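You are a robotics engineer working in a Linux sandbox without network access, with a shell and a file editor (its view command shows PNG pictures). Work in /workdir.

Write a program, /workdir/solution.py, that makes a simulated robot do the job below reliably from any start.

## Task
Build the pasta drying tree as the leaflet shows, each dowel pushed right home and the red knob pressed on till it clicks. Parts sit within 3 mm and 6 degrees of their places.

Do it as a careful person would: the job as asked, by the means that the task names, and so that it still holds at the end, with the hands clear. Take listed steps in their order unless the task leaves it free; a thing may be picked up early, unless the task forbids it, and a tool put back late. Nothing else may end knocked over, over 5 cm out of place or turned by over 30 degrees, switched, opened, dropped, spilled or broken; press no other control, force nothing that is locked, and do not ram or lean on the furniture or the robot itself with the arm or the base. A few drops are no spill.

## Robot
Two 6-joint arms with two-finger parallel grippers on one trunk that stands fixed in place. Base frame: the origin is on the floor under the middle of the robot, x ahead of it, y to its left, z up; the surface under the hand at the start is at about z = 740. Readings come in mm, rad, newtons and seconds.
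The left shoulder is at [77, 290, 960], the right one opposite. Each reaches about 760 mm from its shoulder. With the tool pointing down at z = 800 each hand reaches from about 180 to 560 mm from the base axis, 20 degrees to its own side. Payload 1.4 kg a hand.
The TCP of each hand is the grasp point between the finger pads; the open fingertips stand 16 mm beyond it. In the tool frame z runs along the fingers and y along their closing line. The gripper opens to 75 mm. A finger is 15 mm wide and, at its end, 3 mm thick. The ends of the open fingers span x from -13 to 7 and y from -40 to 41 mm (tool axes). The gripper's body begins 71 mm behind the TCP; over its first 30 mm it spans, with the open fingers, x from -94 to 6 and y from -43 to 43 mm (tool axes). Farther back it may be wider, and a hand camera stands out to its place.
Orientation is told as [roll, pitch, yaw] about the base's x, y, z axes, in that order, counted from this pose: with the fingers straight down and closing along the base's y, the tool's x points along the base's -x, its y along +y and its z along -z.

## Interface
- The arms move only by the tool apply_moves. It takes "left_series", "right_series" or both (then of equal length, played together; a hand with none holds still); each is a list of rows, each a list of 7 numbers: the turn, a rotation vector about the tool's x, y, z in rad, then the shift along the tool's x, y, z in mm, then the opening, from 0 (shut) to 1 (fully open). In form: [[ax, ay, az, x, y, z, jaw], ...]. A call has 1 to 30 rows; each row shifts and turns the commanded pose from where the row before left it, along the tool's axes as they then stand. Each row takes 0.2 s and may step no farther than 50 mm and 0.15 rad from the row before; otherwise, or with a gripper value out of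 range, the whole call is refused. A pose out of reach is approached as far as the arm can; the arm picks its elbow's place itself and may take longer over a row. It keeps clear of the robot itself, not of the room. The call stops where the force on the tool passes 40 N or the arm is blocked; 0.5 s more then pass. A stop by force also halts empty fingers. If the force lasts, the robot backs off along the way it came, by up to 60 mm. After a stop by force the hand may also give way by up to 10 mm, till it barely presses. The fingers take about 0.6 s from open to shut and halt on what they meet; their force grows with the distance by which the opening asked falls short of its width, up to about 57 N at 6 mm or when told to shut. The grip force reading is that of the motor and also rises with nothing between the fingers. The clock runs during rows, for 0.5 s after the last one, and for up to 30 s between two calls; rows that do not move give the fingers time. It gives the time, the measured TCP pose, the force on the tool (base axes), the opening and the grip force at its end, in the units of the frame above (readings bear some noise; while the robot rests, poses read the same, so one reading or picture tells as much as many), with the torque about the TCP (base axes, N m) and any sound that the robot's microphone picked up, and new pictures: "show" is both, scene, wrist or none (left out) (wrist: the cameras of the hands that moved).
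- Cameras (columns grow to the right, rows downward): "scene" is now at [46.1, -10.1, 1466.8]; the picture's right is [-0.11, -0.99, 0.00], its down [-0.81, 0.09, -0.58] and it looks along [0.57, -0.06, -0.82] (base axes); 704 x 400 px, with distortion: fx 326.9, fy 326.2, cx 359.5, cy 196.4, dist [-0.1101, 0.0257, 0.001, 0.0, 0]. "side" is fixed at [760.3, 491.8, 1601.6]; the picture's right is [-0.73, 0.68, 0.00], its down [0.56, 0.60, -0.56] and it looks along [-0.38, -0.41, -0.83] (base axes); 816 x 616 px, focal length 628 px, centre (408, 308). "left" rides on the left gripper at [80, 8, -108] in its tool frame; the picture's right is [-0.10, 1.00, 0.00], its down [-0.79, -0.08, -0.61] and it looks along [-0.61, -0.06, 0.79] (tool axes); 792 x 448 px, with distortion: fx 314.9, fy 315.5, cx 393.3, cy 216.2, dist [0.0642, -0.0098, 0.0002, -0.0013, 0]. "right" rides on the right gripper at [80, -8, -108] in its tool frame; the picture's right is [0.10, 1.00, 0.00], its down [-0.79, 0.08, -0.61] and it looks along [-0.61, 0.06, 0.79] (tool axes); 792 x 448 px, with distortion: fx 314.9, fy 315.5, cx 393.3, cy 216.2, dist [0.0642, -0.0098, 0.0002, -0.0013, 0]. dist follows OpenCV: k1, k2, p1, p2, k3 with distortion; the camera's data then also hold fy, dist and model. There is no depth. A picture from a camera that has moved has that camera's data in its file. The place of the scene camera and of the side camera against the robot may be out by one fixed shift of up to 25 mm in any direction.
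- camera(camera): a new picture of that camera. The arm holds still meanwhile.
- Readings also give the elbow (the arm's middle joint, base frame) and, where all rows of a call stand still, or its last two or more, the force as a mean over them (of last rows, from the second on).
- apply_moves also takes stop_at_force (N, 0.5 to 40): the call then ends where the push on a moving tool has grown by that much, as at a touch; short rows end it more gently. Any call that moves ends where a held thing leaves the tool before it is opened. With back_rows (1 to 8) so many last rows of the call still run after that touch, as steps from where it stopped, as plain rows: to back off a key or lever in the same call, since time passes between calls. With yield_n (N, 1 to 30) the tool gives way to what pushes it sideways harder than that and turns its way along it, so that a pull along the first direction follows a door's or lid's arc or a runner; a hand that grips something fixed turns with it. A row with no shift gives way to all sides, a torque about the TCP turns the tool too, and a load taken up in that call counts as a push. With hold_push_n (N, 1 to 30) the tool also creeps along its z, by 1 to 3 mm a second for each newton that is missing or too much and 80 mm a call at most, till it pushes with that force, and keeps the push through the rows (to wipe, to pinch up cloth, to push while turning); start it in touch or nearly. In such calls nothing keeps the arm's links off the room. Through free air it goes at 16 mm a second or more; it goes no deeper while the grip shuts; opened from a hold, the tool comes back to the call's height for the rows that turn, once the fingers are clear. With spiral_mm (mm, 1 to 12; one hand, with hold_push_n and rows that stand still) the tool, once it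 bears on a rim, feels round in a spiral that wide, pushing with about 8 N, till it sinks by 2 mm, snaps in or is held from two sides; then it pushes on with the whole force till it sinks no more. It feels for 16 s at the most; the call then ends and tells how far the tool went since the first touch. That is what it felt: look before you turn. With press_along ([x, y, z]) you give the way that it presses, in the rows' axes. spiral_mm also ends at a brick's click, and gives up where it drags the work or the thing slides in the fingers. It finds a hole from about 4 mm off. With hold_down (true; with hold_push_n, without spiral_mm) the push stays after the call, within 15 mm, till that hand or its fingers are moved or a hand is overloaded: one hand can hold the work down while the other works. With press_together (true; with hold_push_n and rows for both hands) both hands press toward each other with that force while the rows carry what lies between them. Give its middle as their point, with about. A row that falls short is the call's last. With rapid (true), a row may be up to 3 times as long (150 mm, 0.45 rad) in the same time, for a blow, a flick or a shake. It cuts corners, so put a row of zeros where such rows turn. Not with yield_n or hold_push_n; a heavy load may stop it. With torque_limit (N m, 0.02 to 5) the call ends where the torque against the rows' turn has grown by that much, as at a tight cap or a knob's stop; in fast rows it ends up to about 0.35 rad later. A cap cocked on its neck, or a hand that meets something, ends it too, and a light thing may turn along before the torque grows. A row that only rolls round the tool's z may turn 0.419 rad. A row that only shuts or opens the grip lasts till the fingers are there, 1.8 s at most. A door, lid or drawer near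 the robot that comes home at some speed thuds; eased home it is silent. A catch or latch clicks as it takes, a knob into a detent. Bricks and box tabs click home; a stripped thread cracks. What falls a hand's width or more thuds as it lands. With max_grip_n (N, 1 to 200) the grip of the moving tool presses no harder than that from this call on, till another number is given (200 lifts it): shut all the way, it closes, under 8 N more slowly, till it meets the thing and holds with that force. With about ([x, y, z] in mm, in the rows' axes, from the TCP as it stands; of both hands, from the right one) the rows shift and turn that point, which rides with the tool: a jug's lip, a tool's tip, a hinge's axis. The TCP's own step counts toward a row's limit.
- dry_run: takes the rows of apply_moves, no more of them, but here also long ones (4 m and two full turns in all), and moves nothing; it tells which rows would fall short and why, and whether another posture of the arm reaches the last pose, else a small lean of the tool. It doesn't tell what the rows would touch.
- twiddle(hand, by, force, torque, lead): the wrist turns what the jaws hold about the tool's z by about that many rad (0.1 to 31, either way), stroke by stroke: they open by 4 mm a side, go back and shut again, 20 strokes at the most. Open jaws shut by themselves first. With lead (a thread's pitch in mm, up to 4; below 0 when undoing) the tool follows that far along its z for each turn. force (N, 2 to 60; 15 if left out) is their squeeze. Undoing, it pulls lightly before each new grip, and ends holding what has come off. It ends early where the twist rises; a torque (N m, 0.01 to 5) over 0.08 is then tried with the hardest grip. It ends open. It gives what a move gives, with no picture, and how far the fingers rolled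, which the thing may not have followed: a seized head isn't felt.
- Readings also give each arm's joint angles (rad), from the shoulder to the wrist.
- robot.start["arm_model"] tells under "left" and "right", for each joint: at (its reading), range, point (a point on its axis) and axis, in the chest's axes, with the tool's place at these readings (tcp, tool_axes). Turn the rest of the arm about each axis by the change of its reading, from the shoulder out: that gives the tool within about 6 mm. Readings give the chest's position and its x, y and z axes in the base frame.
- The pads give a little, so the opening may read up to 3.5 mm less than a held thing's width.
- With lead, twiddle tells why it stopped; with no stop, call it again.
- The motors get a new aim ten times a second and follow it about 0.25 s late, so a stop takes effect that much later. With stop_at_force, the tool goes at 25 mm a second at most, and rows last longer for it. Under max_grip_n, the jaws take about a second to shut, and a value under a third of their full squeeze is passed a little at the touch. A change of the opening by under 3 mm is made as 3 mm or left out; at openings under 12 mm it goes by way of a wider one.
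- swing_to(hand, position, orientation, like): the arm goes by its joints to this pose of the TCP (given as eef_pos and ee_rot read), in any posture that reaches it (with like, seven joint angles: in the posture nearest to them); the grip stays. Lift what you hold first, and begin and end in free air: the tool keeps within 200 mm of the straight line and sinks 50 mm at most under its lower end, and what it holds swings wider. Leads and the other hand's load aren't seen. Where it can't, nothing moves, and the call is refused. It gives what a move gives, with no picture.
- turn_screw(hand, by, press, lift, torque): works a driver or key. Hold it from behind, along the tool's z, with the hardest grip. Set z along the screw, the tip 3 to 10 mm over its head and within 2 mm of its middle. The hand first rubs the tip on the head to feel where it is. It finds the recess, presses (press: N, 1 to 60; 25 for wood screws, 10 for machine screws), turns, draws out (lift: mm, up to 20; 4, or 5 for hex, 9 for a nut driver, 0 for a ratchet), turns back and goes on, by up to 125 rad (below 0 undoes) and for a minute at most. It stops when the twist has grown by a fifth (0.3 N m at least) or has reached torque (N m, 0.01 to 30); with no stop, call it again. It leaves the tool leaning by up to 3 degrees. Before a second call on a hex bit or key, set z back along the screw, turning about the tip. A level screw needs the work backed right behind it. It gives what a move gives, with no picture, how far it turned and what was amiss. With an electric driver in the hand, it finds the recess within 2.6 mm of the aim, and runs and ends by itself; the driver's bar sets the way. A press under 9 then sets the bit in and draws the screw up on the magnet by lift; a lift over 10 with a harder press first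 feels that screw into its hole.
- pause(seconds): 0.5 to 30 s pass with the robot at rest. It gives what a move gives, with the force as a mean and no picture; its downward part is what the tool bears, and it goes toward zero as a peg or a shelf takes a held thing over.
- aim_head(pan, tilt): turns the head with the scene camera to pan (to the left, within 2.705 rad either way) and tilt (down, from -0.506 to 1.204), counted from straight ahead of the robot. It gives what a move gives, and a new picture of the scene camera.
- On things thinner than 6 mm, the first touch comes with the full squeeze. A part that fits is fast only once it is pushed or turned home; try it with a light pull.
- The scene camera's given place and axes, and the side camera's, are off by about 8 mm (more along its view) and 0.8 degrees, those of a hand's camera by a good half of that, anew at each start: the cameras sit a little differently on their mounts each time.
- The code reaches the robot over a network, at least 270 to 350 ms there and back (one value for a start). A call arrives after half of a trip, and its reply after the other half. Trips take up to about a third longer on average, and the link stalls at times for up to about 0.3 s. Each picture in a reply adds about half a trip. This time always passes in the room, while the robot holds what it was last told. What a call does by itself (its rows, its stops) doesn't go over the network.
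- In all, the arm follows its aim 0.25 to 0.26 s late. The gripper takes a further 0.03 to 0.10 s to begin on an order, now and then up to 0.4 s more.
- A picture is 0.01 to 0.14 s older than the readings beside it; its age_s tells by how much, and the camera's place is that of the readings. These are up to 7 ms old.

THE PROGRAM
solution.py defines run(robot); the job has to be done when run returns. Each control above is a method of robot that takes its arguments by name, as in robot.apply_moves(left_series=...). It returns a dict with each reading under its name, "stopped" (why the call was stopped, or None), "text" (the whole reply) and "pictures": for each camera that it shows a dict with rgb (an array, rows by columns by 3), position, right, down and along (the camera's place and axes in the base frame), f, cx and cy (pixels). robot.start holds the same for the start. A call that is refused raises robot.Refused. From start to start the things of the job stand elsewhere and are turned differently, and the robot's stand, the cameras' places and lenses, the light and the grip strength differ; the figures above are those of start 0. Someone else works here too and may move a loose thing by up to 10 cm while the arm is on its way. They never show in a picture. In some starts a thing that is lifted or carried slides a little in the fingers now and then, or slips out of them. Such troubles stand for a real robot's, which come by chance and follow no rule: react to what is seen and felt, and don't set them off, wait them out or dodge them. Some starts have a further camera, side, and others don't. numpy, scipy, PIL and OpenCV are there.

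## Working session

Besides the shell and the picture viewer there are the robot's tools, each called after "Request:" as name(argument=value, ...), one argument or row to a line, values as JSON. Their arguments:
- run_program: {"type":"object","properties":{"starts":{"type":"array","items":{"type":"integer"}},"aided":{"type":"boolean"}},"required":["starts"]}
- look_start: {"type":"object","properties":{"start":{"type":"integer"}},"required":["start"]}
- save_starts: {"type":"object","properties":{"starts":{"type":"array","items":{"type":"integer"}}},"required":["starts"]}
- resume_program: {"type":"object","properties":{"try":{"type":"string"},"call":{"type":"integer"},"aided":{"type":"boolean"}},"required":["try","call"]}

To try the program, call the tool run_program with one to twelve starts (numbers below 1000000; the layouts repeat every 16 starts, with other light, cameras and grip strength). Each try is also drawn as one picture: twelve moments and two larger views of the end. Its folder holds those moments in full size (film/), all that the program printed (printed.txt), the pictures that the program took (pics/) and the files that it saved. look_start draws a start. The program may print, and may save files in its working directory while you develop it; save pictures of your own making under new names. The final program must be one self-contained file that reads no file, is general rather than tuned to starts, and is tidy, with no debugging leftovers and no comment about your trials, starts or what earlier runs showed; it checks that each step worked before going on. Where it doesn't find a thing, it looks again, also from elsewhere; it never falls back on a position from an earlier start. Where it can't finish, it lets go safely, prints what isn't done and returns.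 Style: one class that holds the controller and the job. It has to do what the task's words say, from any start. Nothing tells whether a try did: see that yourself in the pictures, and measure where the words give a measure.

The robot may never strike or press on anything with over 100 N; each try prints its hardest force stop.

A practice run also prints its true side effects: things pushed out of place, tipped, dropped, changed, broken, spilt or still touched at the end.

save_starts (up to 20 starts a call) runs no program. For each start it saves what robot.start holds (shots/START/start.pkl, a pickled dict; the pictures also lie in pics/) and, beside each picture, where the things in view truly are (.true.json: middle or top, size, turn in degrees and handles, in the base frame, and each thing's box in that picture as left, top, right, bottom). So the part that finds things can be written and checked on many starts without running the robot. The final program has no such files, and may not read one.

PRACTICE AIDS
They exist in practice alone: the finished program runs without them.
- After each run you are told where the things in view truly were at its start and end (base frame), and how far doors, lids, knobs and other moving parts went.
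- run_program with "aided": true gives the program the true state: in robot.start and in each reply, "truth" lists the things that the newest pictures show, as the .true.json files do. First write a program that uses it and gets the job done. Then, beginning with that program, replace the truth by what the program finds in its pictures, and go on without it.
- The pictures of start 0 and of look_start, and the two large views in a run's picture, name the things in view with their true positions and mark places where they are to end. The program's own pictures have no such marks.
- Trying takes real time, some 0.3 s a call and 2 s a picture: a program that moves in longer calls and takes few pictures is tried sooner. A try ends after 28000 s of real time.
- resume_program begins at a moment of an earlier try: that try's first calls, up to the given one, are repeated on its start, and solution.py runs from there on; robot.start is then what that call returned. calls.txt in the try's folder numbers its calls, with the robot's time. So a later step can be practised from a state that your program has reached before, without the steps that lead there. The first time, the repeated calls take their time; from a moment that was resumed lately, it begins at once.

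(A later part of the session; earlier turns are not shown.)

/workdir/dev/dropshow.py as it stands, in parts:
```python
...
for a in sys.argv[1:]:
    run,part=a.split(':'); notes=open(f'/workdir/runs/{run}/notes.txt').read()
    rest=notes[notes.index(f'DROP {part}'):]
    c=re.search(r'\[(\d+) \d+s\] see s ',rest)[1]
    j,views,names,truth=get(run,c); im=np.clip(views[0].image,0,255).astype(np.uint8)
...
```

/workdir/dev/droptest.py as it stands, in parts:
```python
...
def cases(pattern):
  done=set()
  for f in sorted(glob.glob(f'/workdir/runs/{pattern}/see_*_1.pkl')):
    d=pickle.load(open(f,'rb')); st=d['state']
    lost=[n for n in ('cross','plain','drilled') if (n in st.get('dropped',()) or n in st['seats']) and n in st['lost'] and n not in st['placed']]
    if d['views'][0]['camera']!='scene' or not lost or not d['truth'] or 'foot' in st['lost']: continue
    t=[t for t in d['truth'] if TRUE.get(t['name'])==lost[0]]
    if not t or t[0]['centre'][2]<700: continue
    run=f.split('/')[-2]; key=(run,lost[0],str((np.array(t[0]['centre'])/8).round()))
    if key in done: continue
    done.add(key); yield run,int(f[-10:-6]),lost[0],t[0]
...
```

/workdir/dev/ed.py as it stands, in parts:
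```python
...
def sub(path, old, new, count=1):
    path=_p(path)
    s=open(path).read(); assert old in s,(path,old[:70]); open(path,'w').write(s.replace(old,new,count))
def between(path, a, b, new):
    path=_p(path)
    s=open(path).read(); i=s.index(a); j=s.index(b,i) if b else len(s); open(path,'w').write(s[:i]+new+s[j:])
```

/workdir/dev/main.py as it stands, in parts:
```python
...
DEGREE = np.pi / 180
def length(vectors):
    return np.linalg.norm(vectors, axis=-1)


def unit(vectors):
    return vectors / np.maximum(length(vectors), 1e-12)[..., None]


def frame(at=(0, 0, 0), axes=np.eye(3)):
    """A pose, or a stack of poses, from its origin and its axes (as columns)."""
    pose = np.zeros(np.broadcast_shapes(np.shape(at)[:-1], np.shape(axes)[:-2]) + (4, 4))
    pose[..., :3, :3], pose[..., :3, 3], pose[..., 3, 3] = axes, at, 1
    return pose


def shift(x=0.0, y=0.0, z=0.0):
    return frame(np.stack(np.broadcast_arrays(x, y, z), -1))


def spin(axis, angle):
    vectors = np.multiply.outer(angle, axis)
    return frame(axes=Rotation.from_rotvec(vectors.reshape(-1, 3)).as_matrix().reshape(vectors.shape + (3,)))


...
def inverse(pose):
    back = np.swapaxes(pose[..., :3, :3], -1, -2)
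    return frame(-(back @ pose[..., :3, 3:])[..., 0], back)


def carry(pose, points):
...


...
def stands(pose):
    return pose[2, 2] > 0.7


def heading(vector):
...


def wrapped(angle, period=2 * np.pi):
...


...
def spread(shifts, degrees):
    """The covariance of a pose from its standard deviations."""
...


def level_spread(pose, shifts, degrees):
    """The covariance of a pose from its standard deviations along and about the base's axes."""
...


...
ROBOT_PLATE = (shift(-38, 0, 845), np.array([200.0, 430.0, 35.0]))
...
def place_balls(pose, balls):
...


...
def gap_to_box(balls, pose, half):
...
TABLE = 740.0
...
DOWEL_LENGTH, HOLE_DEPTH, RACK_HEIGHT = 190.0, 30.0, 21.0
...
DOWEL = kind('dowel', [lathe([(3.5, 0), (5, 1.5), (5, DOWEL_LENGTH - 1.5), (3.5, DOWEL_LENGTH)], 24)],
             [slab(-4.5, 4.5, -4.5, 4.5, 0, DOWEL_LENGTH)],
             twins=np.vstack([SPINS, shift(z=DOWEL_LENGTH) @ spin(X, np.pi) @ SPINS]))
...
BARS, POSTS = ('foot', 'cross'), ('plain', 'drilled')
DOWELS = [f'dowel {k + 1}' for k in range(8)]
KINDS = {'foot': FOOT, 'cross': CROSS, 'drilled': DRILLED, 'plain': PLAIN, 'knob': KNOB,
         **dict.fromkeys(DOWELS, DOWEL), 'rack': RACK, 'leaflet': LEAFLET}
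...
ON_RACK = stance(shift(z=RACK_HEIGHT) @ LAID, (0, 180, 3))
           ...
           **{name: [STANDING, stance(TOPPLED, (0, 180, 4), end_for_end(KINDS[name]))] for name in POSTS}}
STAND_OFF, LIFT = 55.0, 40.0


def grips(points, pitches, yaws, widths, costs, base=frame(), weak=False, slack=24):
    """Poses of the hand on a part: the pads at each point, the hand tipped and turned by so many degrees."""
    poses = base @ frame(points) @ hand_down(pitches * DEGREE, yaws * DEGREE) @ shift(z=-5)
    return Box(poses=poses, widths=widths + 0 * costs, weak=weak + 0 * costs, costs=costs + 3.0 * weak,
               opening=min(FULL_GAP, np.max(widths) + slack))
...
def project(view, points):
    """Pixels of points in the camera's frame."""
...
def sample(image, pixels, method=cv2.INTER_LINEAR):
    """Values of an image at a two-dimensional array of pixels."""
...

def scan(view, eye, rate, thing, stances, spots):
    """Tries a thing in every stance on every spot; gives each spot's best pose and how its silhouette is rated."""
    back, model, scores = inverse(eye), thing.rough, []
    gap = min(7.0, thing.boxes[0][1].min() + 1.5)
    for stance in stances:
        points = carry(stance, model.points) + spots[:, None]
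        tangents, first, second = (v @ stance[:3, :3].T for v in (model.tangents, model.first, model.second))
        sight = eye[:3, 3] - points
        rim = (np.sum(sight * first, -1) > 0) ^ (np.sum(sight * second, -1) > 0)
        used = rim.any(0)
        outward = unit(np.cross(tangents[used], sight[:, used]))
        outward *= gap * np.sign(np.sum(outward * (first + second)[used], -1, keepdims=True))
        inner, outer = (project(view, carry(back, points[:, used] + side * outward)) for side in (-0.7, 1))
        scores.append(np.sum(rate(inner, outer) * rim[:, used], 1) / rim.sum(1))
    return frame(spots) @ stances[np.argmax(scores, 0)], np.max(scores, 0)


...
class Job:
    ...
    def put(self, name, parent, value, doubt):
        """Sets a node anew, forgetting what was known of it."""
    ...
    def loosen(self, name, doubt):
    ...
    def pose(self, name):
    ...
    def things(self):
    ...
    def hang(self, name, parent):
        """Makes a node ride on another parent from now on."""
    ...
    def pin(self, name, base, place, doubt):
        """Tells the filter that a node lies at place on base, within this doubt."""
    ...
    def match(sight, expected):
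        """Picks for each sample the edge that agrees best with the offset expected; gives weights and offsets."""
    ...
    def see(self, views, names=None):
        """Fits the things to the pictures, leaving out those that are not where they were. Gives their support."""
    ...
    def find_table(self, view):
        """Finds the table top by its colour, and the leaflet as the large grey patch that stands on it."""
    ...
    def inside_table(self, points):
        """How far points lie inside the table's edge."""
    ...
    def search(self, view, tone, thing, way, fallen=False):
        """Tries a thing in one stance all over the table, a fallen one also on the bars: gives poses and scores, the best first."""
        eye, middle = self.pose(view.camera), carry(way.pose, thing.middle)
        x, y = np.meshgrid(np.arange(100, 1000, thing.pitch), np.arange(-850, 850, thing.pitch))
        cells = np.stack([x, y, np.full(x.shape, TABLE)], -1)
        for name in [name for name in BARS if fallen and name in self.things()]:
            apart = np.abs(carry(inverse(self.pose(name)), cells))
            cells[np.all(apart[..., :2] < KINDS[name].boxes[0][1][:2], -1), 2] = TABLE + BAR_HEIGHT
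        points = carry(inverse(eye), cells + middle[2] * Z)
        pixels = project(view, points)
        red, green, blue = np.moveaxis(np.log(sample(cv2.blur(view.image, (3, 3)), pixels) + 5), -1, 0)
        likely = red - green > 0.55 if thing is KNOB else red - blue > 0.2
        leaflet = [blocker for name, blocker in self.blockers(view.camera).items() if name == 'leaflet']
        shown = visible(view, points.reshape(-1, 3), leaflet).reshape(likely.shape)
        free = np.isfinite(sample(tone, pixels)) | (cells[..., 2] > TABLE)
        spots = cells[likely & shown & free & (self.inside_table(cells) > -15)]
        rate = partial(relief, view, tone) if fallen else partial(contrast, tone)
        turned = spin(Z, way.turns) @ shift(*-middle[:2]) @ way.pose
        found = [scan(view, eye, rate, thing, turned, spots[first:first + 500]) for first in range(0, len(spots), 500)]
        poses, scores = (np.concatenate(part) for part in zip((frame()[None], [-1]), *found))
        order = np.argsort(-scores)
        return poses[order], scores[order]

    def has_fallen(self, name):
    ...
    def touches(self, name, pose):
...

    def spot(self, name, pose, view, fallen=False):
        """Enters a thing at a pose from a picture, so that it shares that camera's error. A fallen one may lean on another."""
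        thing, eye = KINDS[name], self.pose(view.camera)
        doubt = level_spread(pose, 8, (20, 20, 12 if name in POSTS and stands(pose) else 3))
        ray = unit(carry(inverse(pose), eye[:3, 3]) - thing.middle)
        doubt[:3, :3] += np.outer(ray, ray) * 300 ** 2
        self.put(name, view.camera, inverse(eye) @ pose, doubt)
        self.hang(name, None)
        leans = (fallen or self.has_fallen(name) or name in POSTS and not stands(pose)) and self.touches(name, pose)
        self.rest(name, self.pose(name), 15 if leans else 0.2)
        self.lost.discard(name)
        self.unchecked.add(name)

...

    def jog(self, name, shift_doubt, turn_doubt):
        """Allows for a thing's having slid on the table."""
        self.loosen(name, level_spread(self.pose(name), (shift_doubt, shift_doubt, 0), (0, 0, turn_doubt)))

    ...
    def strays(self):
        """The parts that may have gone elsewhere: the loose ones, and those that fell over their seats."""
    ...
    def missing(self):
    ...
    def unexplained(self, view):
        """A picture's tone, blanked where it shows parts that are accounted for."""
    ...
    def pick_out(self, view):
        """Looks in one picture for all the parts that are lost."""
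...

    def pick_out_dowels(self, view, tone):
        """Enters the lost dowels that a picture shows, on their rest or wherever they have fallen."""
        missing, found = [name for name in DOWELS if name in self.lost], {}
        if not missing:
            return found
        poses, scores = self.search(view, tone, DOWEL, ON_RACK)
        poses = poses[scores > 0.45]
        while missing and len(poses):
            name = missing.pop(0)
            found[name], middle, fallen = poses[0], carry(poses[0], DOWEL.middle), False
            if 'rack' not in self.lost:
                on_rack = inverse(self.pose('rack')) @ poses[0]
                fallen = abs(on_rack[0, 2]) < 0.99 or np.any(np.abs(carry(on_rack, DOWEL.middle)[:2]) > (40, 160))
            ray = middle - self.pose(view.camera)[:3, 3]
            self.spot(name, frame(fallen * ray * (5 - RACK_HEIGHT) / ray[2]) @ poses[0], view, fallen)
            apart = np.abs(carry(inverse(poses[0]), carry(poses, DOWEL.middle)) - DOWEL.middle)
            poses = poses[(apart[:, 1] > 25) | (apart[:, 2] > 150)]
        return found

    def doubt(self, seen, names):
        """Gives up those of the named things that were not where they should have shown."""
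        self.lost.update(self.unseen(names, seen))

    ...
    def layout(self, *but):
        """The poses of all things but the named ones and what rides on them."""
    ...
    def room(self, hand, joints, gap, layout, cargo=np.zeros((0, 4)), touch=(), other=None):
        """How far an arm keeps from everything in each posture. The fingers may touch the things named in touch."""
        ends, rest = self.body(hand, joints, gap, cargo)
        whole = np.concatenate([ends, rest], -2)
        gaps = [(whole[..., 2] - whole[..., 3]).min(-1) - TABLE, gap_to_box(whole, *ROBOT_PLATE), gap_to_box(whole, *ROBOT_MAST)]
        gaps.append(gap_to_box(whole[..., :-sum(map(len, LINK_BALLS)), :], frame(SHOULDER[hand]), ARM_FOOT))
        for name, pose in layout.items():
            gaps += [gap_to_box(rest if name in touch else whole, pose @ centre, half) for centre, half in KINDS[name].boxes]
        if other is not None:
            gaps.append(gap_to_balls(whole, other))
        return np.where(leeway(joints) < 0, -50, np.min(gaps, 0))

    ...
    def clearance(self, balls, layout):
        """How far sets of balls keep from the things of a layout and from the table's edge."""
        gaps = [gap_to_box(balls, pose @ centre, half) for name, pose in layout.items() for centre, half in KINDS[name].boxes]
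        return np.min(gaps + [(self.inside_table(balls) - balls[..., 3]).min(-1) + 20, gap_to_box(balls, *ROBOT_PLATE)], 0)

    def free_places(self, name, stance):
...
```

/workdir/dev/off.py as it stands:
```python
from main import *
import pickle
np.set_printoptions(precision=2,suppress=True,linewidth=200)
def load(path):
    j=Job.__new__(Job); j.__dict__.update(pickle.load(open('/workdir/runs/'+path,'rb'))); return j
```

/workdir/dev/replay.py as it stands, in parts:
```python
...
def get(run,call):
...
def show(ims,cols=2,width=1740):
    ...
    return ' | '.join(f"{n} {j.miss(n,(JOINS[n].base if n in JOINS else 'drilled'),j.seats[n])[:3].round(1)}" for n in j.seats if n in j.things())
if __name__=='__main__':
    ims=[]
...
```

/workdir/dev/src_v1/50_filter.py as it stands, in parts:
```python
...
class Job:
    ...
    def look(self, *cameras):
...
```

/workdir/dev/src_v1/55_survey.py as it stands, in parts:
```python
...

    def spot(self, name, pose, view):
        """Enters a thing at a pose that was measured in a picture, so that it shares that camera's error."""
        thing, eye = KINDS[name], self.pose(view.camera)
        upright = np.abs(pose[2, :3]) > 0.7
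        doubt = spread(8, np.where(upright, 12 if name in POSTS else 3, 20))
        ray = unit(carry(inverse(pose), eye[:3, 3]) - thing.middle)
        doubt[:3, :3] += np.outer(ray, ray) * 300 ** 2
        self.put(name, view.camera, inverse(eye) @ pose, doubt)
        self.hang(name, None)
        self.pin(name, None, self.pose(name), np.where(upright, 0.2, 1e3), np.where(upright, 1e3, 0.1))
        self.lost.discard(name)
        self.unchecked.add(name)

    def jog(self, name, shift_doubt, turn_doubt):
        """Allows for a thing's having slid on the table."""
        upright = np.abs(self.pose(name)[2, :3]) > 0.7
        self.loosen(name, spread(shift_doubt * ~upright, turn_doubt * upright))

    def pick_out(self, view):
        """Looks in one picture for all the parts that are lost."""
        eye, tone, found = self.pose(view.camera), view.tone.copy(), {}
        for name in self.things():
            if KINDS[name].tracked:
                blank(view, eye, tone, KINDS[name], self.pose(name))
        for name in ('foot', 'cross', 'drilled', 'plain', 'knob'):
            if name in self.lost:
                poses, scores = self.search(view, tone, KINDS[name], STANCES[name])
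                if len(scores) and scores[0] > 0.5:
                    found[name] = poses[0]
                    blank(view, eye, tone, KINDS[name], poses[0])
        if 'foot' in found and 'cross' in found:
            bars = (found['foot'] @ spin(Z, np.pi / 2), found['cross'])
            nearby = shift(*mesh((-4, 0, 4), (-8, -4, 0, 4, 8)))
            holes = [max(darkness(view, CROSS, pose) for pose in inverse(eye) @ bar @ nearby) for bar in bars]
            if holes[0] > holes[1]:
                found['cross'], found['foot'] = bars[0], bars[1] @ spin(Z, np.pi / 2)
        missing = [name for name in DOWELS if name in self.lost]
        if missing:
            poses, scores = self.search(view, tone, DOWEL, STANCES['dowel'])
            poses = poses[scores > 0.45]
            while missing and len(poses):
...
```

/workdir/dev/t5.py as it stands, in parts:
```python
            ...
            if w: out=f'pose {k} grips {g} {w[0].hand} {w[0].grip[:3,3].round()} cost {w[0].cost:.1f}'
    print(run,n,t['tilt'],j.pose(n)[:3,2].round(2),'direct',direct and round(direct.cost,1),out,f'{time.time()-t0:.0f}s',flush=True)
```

```bash
cd /workdir/dev; cat > dcases.py <<'EOF'
"""lists the survey pictures that follow a dowel drop"""
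from replay import *
import re
def cases(pattern):
  for d in sorted(glob.glob(f'/workdir/runs/{pattern}')):
    run=d.split('/')[-1]; want=False
    for l in open(d+'/notes.txt'):
        if 'DROP' in l and 'dowel' in l: want=True
        m=re.match(r'\[(\d+) \d+s\] see s ',l)
        if want and m:
            yield run,int(m[1]); want=False
if __name__=='__main__':
    ims=[]
    cs=list(cases(sys.argv[1])); print(cs)
    for run,call in cs[int(sys.argv[2]):int(sys.argv[3])]:
        j,v,n,t=get(run,call); im=np.clip(v[0].image,0,255).astype(np.uint8)
        c=project(v[0],carry(inverse(j.pose('scene')),np.array([420.,200,760]))).round().astype(int)
        x0=np.clip(c[0]-140,0,704-280); y0=np.clip(c[1]-79,0,400-158)
        im=cv2.resize(im[y0:y0+158,x0:x0+280],None,fx=2,fy=2,interpolation=cv2.INTER_CUBIC); cv2.putText(im,f'{run[-2:]}:{call}',(5,20),0,0.6,(255,255,255),2); ims.append(im)
    show(ims,3)
EOF
python3 dcases.py '044_*' 0 12
```

```text
[('044_start32', 285), ('044_start32', 414), ('044_start33', 282), ('044_start33', 455), ('044_start35', 253), ('044_start37', 308), ('044_start37', 413), ('044_start38', 278), ('044_start39', 345), ('044_start39', 567), ('044_start40', 283), ('044_start40', 425), ('044_start41', 431), ('044_start41', 566), ('044_start43', 381), ('044_start44', 319), ('044_start44', 419), ('044_start46', 357)]
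```

View /tmp/m.png

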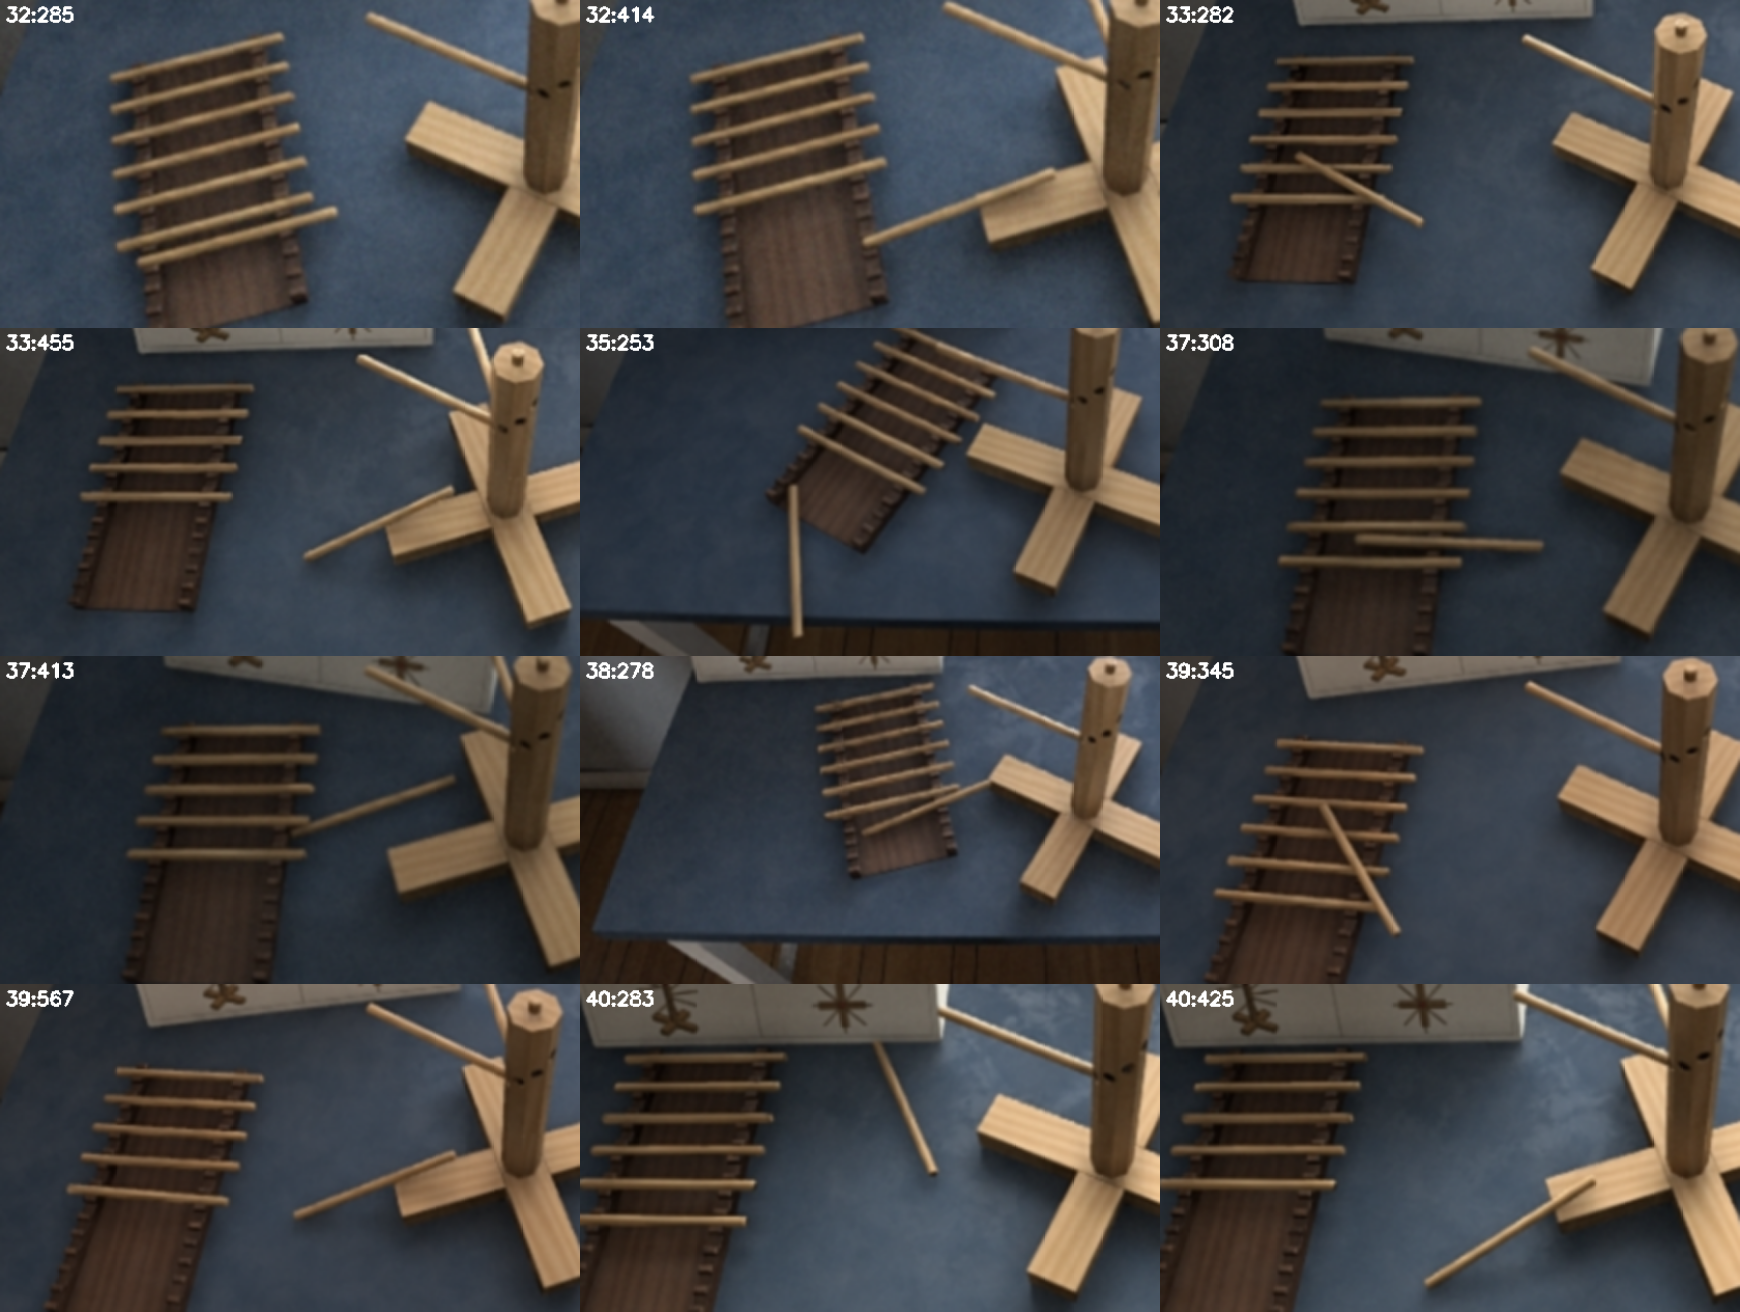

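```bash
cd /workdir/dev; cp -r src src_v6d; cat ed.py; python3 - <<'EOF'
from ed import *
sub('40','''def scan(view, eye''','''def ridge(view, tone, inner, outer):
    """Like contrast, but for a thin rod: how much brighter wood at the inner pixels is than what lies on both sides."""
    middle, *sides = (np.log(sample(view.image, pixels) + 15) for pixels in (inner, outer, 2 * inner - outer))
    height = np.tanh((middle[..., 0] - np.maximum(*sides)[..., 0]).clip(0) / 0.25) * (middle[..., 0] - middle[..., 2] > 0.15)
    return np.where(np.isnan(sample(tone, inner)), 0.1 * height, 1.3 * height - 0.3)


def scan(view, eye''')
sub('55','''        rate = partial(relief, view, tone) if fallen else partial(contrast, tone)
''','''        rate = partial(ridge if thing is DOWEL else relief, view, tone) if fallen else partial(contrast, tone)
''')
EOF
cat src/[1-8]*.py > main.py
cat > dtest.py <<'EOF'
from dcases import *
import os
def truth_of(j,t):
    D=[e for e in t if e['name']=='dowel' and e['centre'][2]<820]
    known=[carry(j.pose(n),DOWEL.middle) for n in j.things() if n in DOWELS]
    return [e for e in D if min([length((k-e['centre'])[:2]) for k in known]+[99])>22]
for run,call in cases(sys.argv[1]):
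    j,v,n,t=get(run,call); v=v[0]; j.doubt(j.see([v]),j.strays()); tone=j.unexplained(v)
    print(run,call,j.missing(),[(e['centre'],e['yaw'],e['foot_top_z']) for e in truth_of(j,t)])
    for fallen in (False,True):
        t0=time.time(); poses,scores=j.search(v,tone,DOWEL,ON_RACK,fallen); out=[]
        for k in range(3):
            out.append(f'{carry(poses[0],DOWEL.middle)[:2].round()} {np.degrees(heading(poses[0,:3,2])):.0f} {scores[0]:.2f}')
            apart=np.abs(carry(inverse(poses[0]),carry(poses,DOWEL.middle))-DOWEL.middle); keep=(apart[:,1]>25)|(apart[:,2]>150); poses,scores=poses[keep],scores[keep]
        print('    ',fallen,' | '.join(out),f'{time.time()-t0:.1f}s')
EOF
python3 dtest.py '044_*'
```

```text
import glob
def _p(path):
    return (glob.glob(f'/workdir/dev/src/{path}*.py') or ['/workdir/dev/'+path])[0]
def sub(path, old, new, count=1):
    path=_p(path)
    s=open(path).read(); assert old in s,(path,old[:70]); open(path,'w').write(s.replace(old,new,count))
def between(path, a, b, new):
    path=_p(path)
    s=open(path).read(); i=s.index(a); j=s.index(b,i) if b else len(s); open(path,'w').write(s[:i]+new+s[j:])
044_start32 285 ['dowel 6'] [([340.0, 245.0, 761.0], -74.0, [754.0, 768.0])]
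     False [344. 238.] 105 0.74 | [384. 546.] 0 0.47 | [208. 166.] 90 0.45 1.9s
     True [348. 238.] 105 0.86 | [400. 206.] 15 0.25 | [ 196. -558.] 102 0.25 3.1s
044_start32 414 ['dowel 7'] [([365.0, 111.0, 773.0], -71.0, [754.0, 791.0])]
     False [372. 114.] 114 0.56 | [380. 550.] 0 0.47 | [208. 166.] 90 0.45 1.9s
     True [376. 106.] 111 0.51 | [476. 230.] 15 0.29 | [444. 354.] 15 0.22 2.7s
044_start33 282 ['dowel 7'] [([379.0, 307.0, 771.0], -118.0, [764.0, 777.0])]
     False [392. 310.] 60 0.48 | [388. 598.] 0 0.38 | [288. 342.] 90 0.33 1.1s
     True [392. 310.] 60 0.57 | [436. 302.] 0 0.28 | [400. 434.] 0 0.20 2.3s
044_start33 455 ['dowel 5'] [([365.0, 94.0, 773.0], 108.0, [738.0, 808.0])]
     False [380.  90.] 117 0.61 | [388. 598.] 0 0.38 | [380. 434.] 0 0.31 1.6s
     True [380.  94.] 117 0.45 | [476. 302.] 0 0.27 | [364.  70.] 108 0.23 2.5s
044_start35 253 ['dowel 3'] [([344.0, 284.0, 747.0], -168.0, [737.0, 757.0])]
     False [336. 274.] 12 0.80 | [384. 598.] 0 0.39 | [376. 242.] 60 0.28 1.3s
     True [336. 274.] 12 0.91 | [524. 114.] 150 0.11 | [384. 630.] 0 0.06 2.1s
044_start37 308 ['dowel 5'] [([355.0, 201.0, 760.0], -88.0, [738.0, 781.0])]
     False [360. 190.] 87 0.64 | [272. 550.] 0 0.38 | [248. 254.] 90 0.33 1.4s
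     True [360. 190.] 87 0.79 | [400. 210.] 0 0.28 | [400. 338.] 0 0.25 2.5s
044_start37 413 ['dowel 7'] [([441.0, 121.0, 745.0], -68.0, [738.0, 752.0])]
     False [436. 110.] 111 0.81 | [332. 546.] 0 0.38 | [344. 338.] 0 0.32 1.4s
     True [444.  94.] 111 0.71 | [440. 210.] 0 0.30 | [444. 338.] 0 0.21 2.2s
044_start38 278 ['dowel 7'] [([453.0, 116.0, 759.0], -68.0, [743.0, 776.0])]
     False [440. 126.] 117 0.55 | [364. 558.] 0 0.36 | [356. 170.] 105 0.31 1.1s
     True [440. 126.] 117 0.73 | [464. -14.] 99 0.11 | [456. 242.] 15 0.11 2.0s
044_start39 345 ['dowel 6', 'dowel 2'] [([349.0, 301.0, 771.0], -142.0, [764.0, 777.0]), ([512.0, 352.0, 761.0], -94.0, [756.0, 766.0])]
     False [520. 278.] 84 0.50 | [348. 286.] 36 0.39 | [ 156. -614.] 87 0.35 0.6s
     True [372. 302.] 36 0.56 | [520. 274.] 84 0.46 | [432. 282.] 0 0.19 1.5s
044_start39 567 ['dowel 6', 'dowel 4'] [([361.0, 109.0, 769.0], 106.0, [740.0, 799.0]), ([512.0, 352.0, 761.0], -94.0, [756.0, 766.0])]
     False [376. 102.] 114 0.66 | [520. 278.] 84 0.49 | [ 156. -614.] 87 0.35 0.6s
     True [520. 274.] 84 0.46 | [376. 102.] 114 0.46 | [368.  58.] 105 0.22 1.6s
044_start40 283 ['dowel 6'] [([482.0, 188.0, 745.0], -153.0, [739.0, 751.0])]
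     False [472. 170.] 24 0.85 | [320. 642.] 0 0.43 | [252. 434.] 90 0.36 1.9s
     True [480. 174.] 24 0.82 | [404. 342.] 177 0.19 | [408. 470.] 0 0.17 2.7s
044_start40 425 ['dowel 7'] [([325.0, 138.0, 765.0], 121.0, [740.0, 790.0])]
     False [328. 126.] 123 0.63 | [324. 642.] 177 0.43 | [252. 430.] 90 0.37 1.9s
     True [328. 130.] 123 0.59 | [444. 338.] 177 0.17 | [448. 470.] 177 0.17 2.8s
044_start41 431 ['dowel 7'] [([441.0, 388.0, 764.0], -98.0, [752.0, 775.0])]
     False [448. 374.] 81 0.44 | [260. 326.] 90 0.42 | [256. 162.] 90 0.39 1.5s
     True [452. 374.] 78 0.40 | [552. 326.] 177 0.10 | [480. 378.] 63 0.10 2.2s
044_start41 566 ['dowel 6'] [([353.0, 118.0, 767.0], 117.0, [738.0, 796.0])]
     False [360. 110.] 123 0.57 | [256. 230.] 90 0.43 | [260. 382.] 90 0.37 1.7s
     True [364. 106.] 123 0.51 | [268. 546.] 75 0.13 | [372.  46.] 114 0.11 2.9s
044_start43 381 ['dowel 6'] [([438.0, 334.0, 771.0], -153.0, [766.0, 776.0])]
     False [196. 230.] 90 0.47 | [ 196. -174.] 90 0.44 | [348. 658.] 0 0.43 2.0s
     True [436. 342.] 27 0.60 | [484. 298.] 165 0.13 | [236. 658.] 0 0.07 2.6s
044_start44 319 ['dowel 4'] [([453.0, 372.0, 771.0], -142.0, [764.0, 778.0])]
     False [340. 650.] 0 0.41 | [712. 654.] 0 0.36 | [264. 410.] 75 0.35 2.5s
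     True [460. 382.] 39 0.53 | [392. 470.] 165 0.12 | [432. 322.] 165 0.09 3.4s
044_start44 419 ['dowel 4', 'dowel 5'] [([343.0, 113.0, 766.0], 116.0, [738.0, 795.0])]
     False [352. 118.] 123 0.64 | [460. 382.] 75 0.43 | [320. 650.] 0 0.41 2.9s
     True [456. 382.] 75 0.87 | [344. 130.] 123 0.59 | [364.  50.] 114 0.20 3.6s
044_start46 357 ['dowel 7'] [([456.0, 407.0, 759.0], -103.0, [742.0, 776.0])]
     False [332. 450.] 81 0.34 | [448. 426.] 78 0.27 | [400. 710.] 3 0.27 1.0s
     True [440. 410.] 81 0.55 | [476. 422.] 60 0.08 | [524. 398.] 153 0.03 2.1s
```

```bash
cd /workdir/dev; cat > dtest2.py <<'EOF'
from replay import *
import main
from multiprocessing import Pool
def one(d):
    fs=sorted(glob.glob(d+'/see_*_1.pkl'))
    f=fs[0]; run=d.split('/')[-1]
    j,v,n,t=get(run,f[-10:-6]); v=v[0]; j.find_table(v)
    real=j.pick_out_dowels; got={}
    def spy(view,tone): got['tone']=tone; return {}
    j.pick_out_dowels=spy; j.pick_out(v)
    D=np.array([e['centre'] for e in t if e['name']=='dowel']); txt=run
    for fallen in (False,True):
        poses,scores=j.search(v,got['tone'],DOWEL,ON_RACK,fallen); out=[]; M=[]
        for k in range(10):
            out.append(scores[0]); M.append(carry(poses[0],DOWEL.middle))
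            apart=np.abs(carry(inverse(poses[0]),carry(poses,DOWEL.middle))-DOWEL.middle); keep=(apart[:,1]>25)|(apart[:,2]>150); poses,scores=poses[keep],scores[keep]
        M=np.array(M[:8]); M-=M.mean(0)-D.mean(0); err=length(M[:,None]-D).min(0).max()
        txt+=f'   | 8th {out[7]:.2f} 9th {out[8]:.2f} err {err:.0f}'
    return txt
if __name__=='__main__':
    for r in Pool(4).imap(one,sorted(glob.glob('/workdir/runs/04[034]_*'))): print(r)
EOF
nproc; python3 dtest2.py
```

```text
2
040_start0   | 8th 0.68 9th 0.44 err 4   | 8th 0.76 9th 0.16 err 6
040_start1   | 8th 0.72 9th 0.42 err 3   | 8th 0.81 9th 0.02 err 4
040_start10   | 8th 0.69 9th 0.35 err 4   | 8th 0.77 9th 0.05 err 4
040_start11   | 8th 0.73 9th 0.45 err 5   | 8th 0.83 9th 0.05 err 6
040_start111   | 8th 0.77 9th 0.32 err 5   | 8th 0.82 9th 0.04 err 4
040_start12   | 8th 0.78 9th 0.38 err 4   | 8th 0.85 9th 0.08 err 5
040_start13   | 8th 0.74 9th 0.34 err 2   | 8th 0.70 9th 0.04 err 15
040_start2   | 8th 0.79 9th 0.42 err 2   | 8th 0.80 9th 0.05 err 2
040_start5   | 8th 0.74 9th 0.41 err 3   | 8th 0.68 9th 0.03 err 5
040_start6   | 8th 0.68 9th 0.34 err 4   | 8th 0.78 9th 0.12 err 4
040_start7   | 8th 0.75 9th 0.41 err 2   | 8th 0.81 9th 0.14 err 2
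040_start8   | 8th 0.75 9th 0.39 err 5   | 8th 0.85 9th 0.07 err 4
043_start0   | 8th 0.68 9th 0.45 err 3   | 8th 0.77 9th 0.17 err 6
043_start1   | 8th 0.73 9th 0.41 err 4   | 8th 0.79 9th 0.02 err 4
043_start10   | 8th 0.70 9th 0.35 err 4   | 8th 0.77 9th 0.04 err 6
043_start11   | 8th 0.73 9th 0.44 err 4   | 8th 0.85 9th 0.04 err 7
043_start13   | 8th 0.74 9th 0.35 err 2   | 8th 0.72 9th 0.04 err 8
043_start2   | 8th 0.78 9th 0.42 err 3   | 8th 0.79 9th 0.06 err 3
043_start3   | 8th 0.76 9th 0.46 err 5   | 8th 0.78 9th 0.26 err 5
043_start4   | 8th 0.77 9th 0.43 err 3   | 8th 0.87 9th 0.09 err 3
043_start5   | 8th 0.77 9th 0.41 err 4   | 8th 0.74 9th 0.05 err 2
043_start6   | 8th 0.68 9th 0.34 err 4   | 8th 0.77 9th 0.11 err 5
043_start7   | 8th 0.74 9th 0.41 err 4   | 8th 0.77 9th 0.16 err 2
043_start8   | 8th 0.77 9th 0.37 err 3   | 8th 0.82 9th 0.10 err 7
044_start32   | 8th 0.72 9th 0.48 err 2   | 8th 0.76 9th 0.17 err 7
044_start33   | 8th 0.80 9th 0.38 err 2   | 8th 0.86 9th 0.05 err 2
044_start35   | 8th 0.74 9th 0.40 err 4   | 8th 0.80 9th 0.05 err 4
044_start37   | 8th 0.84 9th 0.38 err 4   | 8th 0.84 9th 0.04 err 6
044_start38   | 8th 0.69 9th 0.37 err 3   | 8th 0.78 9th 0.06 err 5
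044_start39   | 8th 0.78 9th 0.39 err 5   | 8th 0.88 9th 0.16 err 2
044_start40   | 8th 0.78 9th 0.44 err 1   | 8th 0.90 9th 0.13 err 3
044_start41   | 8th 0.70 9th 0.39 err 2   | 8th 0.75 9th 0.18 err 9
044_start42   | 8th 0.70 9th 0.34 err 4   | 8th 0.78 9th 0.04 err 4
044_start43   | 8th 0.75 9th 0.45 err 3   | 8th 0.89 9th 0.09 err 3
044_start44   | 8th 0.77 9th 0.42 err 4   | 8th 0.90 9th 0.06 err 5
044_start46   | 8th 0.70 9th 0.26 err 4   | 8th 0.74 9th 0.03 err 10
```

```bash
cd /workdir/dev; python3 - <<'EOF'
from ed import *
between('55','    def pick_out_dowels(','    def doubt(','''    def racked(self, pose):
        """Whether a dowel at this pose lies across both rails of its rest. They all do at the first look."""
        if 'rack' in self.lost:
            return True
        pose = inverse(self.pose('rack')) @ pose
        return abs(pose[0, 2]) > 0.99 and np.all(np.abs(carry(pose, DOWEL.middle)[:2]) < (30, 160))

    def pick_out_dowels(self, view, tone):
        """Enters the lost dowels that a picture shows, on their rest or wherever they have fallen."""
        missing, found, later = [name for name in DOWELS if name in self.lost], {}, 'rack' not in self.lost
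        if not missing:
            return found
        poses, scores = self.search(view, tone, DOWEL, ON_RACK, later)
        poses = poses[scores > (0.35 if later else 0.45)]
        while missing and len(poses):
            name = missing.pop(0)
            found[name] = poses[0]
            self.spot(name, poses[0], view)
            apart = np.abs(carry(inverse(poses[0]), carry(poses, DOWEL.middle)) - DOWEL.middle)
            poses = poses[(apart[:, 1] > (12 if later else 25)) | (apart[:, 2] > 150)]
        return found

''')
between('55','    def spot(','    def jog(','''    def spot(self, name, pose, view):
        """Enters a thing at a pose from a picture, so that it shares that camera's error. A fallen one may lean on another."""
        thing, eye = KINDS[name], self.pose(view.camera)
        doubt = level_spread(pose, 8, (20, 20, 12 if name in POSTS and stands(pose) else 3))
        ray = unit(carry(inverse(pose), eye[:3, 3]) - thing.middle)
        doubt[:3, :3] += np.outer(ray, ray) * 300 ** 2
        self.put(name, view.camera, inverse(eye) @ pose, doubt)
        self.hang(name, None)
        self.lost.discard(name)
        self.unchecked.add(name)
        if name in DOWELS and not self.racked(pose):
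            self.rest(name, self.draped(name), 8)
        else:
            leans = (self.has_fallen(name) or name in POSTS and not stands(pose)) and self.touches(name, pose)
            self.rest(name, self.pose(name), (3 if name in DOWELS else 15) if leans else 0.2)

    def rest(self, name, pose, doubt):
        """Tells the filter that a thing lies as high and as level as at this pose."""
        self.pin(name, None, pose, level_spread(pose, (1e3, 1e3, doubt), (doubt / 2, doubt / 2, 1e3)))

    def draped(self, name):
        """The pose in which a dowel would come to rest on what lies beneath it."""
        pose, heights = self.pose(name), TABLE + np.arange(70, 4, -1)
        turns = spin(unit(np.cross(Z, pose[:3, 2])), np.arcsin(pose[2, 2]) + np.arange(-24, 25) * DEGREE)
        poses = shift(*carry(pose, DOWEL.middle)[:2], heights)[:, None] @ turns @ frame(axes=pose[:3, :3]) @ frame(-DOWEL.middle)
        balls = place_balls(poses, np.array([(0, 0, z, 4.9) for z in np.arange(2, DOWEL_LENGTH, 4)]))
        beneath = {other: place for other, place in self.layout(name).items() if place[2, 3] < TABLE + 80 and other not in POSTS}
        gaps = [(balls[..., 2] - balls[..., 3]).min(-1) - TABLE, *gaps_to_things(balls, beneath)]
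        falls = np.cumprod(np.min(gaps, 0) > 0, 0).sum(0)
        return poses[falls.max() - 1, round(np.flatnonzero(falls == falls.max()).mean())]

    def bed(self, name):
        """Tells the filter what a fallen part lies on: the table, unless it was seen to lie on something else."""
        pose = self.pose(name)
        height = carry(pose, KINDS[name].fine.points)[:, 2].min() - TABLE
        if name in DOWELS and not self.racked(pose):
            pose = self.draped(name)
            self.rest(name, pose, 0.3 if carry(pose, DOWEL.middle)[2] < TABLE + 5.5 else 3)
        elif height < 10 and name not in DOWELS:
            self.loosen(name, spread(abs(height), 0))
            self.rest(name, shift(z=-height) @ pose, 0.3)

''')
sub('30','''STAND_OFF, LIFT = 55.0, 40.0
''','''STAND_OFF, LIFT = 55.0, 40.0


def gaps_to_things(balls, layout):
    """How far sets of balls keep from each box round the things of a layout."""
    return [gap_to_box(balls, pose @ centre, half) for name, pose in layout.items() for centre, half in KINDS[name].boxes]
''')
sub('70','''        gaps = [gap_to_box(balls, pose @ centre, half) for name, pose in layout.items() for centre, half in KINDS[name].boxes]
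        return np.min(gaps + [(self.inside_table(balls) - balls[..., 3]).min(-1) + 20, gap_to_box(balls, *ROBOT_PLATE)], 0)
''','''        edge = (self.inside_table(balls) - balls[..., 3]).min(-1) + 20
        return np.min([edge, gap_to_box(balls, *ROBOT_PLATE), *gaps_to_things(balls, layout)], 0)
''')
sub('60','''        for name, pose in layout.items():
            gaps += [gap_to_box(rest if name in touch else whole, pose @ centre, half) for centre, half in KINDS[name].boxes]
''','''        for name, pose in layout.items():
            gaps += gaps_to_things(rest if name in touch else whole, {name: pose})
''')
EOF
grep -n "spot(" src/*.py; cat src/[1-8]*.py > main.py
cat > dtest3.py <<'EOF'
from dcases import *
def report(j,name,t):
    P=j.pose(name); m=carry(P,DOWEL.middle); ref=min((e for e in t if e['name']=='dowel'),key=lambda e:length(m-e['centre']))
    ends=sorted([P[2,3],carry(P,DOWEL_LENGTH*Z)[2]])
    return f"{name} d{(m-ref['centre']).round()} ends {ends[0]:.0f} {ends[1]:.0f} true {ref['foot_top_z'][0]+6:.0f} {ref['foot_top_z'][1]-6:.0f} yaw {wrapped(np.degrees(heading(P[:3,2]))-ref['yaw'],180):.0f} sup {j.sup.get(name,-1):.2f} racked {j.racked(P)}"
if __name__=='__main__':
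  for run,call in cases(sys.argv[1]):
    j,v,n,t=get(run,call); v=v[0]; j.doubt(j.see([v]),j.strays()); miss=j.missing(); t0=time.time()
    j.pick_out(v)
    print(run,call,[report(j,n,t) if n not in j.lost else n+' LOST' for n in miss],f'{time.time()-t0:.0f}s')
EOF
python3 dtest3.py '044_*'
```

```text
src/55_survey.py:19:            self.spot('leaflet', frame(patch[fronts[:, best]].mean(0)) @ spin(Z, angles[best]) @ shift(x=-10), view)
src/55_survey.py:76:            self.spot(name, pose, view)
src/55_survey.py:85:    def spot(self, name, pose, view):
src/55_survey.py:201:            self.spot(name, pose, view)
src/55_survey.py:209:            self.spot('rack', shift(*middles.mean(0)[:2], TABLE) @ spin(Z, heading(self.pose(DOWELS[0])[:3, 2])), view)
src/55_survey.py:228:            self.spot(name, poses[0], view)
044_start32 285 ['dowel 6 d[ 5. -4.  0.] ends 761 762 true 760 762 yaw -1 sup 0.99 racked True'] 4s
044_start32 414 ['dowel 7 d[ 3. -4. -4.] ends 764 774 true 760 785 yaw 1 sup 0.84 racked False'] 4s
044_start33 282 ['dowel 7 d[10.  2. -4.] ends 765 770 true 770 771 yaw -1 sup 1.00 racked False'] 3s
044_start33 455 ['dowel 5 d[10. -2. -6.] ends 745 789 true 744 802 yaw 2 sup 0.98 racked False'] 3s
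044_start35 253 ['dowel 3 d[ 2. -2. -3.] ends 744 744 true 743 751 yaw -0 sup 0.99 racked False'] 3s
044_start37 308 ['dowel 5 d[ 5. -8.  3.] ends 748 778 true 744 775 yaw -1 sup 1.00 racked False'] 3s
044_start37 413 ['dowel 7 d[ 2. -9.  8.] ends 741 765 true 744 746 yaw 2 sup 0.97 racked False'] 3s
044_start38 278 ['dowel 7 d[-17.   4.  13.] ends 763 780 true 749 770 yaw 2 sup 1.00 racked False'] 3s
044_start39 345 ['dowel 2 d[15. -5.  3.] ends 771 777 true 770 771 yaw -1 sup 0.83 racked False', 'dowel 6 LOST'] 2s
044_start39 567 ['dowel 6 d[11. -9. -2.] ends 747 787 true 746 793 yaw 1 sup 1.00 racked False', 'dowel 4 LOST'] 2s
044_start40 283 ['dowel 6 d[  7. -12.   6.] ends 746 756 true 745 745 yaw -2 sup 1.00 racked False'] 4s
044_start40 425 ['dowel 7 d[ 0. -7. -4.] ends 741 781 true 746 784 yaw -2 sup 0.83 racked False'] 4s
044_start41 431 ['dowel 7 d[ 9. -2. 12.] ends 771 782 true 758 769 yaw -1 sup 0.83 racked True'] 3s
044_start41 566 ['dowel 6 d[ 5. -7. -4.] ends 741 786 true 744 790 yaw -1 sup 0.96 racked False'] 4s
044_start43 381 ['dowel 6 d[-5.  2.  3.] ends 771 778 true 772 770 yaw 1 sup 0.97 racked False'] 4s
044_start44 319 ['dowel 4 d[-9. -7. 10.] ends 775 788 true 770 772 yaw -0 sup 0.96 racked False'] 4s
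044_start44 419 ['dowel 5 d[10.  4. -5.] ends 743 779 true 744 789 yaw 3 sup 0.76 racked False', 'dowel 4 d[ 5.  6. -2.] ends 757 760 true 760 762 yaw 0 sup 1.00 racked True'] 5s
044_start46 357 ['dowel 7 d[-18.   7.   8.] ends 753 780 true 748 770 yaw 1 sup 0.78 racked False'] 3sTraceback (most recent call last):
  File "<stdin>", line 76, in <module>
  File "/workdir/dev/ed.py", line 6, in sub
    s=open(path).read(); assert old in s,(path,old[:70]); open(path,'w').write(s.replace(old,new,count))
                                ^^^^^^^^
AssertionError: ('/workdir/dev/src/70_steps.py', '        gaps = [gap_to_box(balls, pose @ centre, half) for name, pose ')
```

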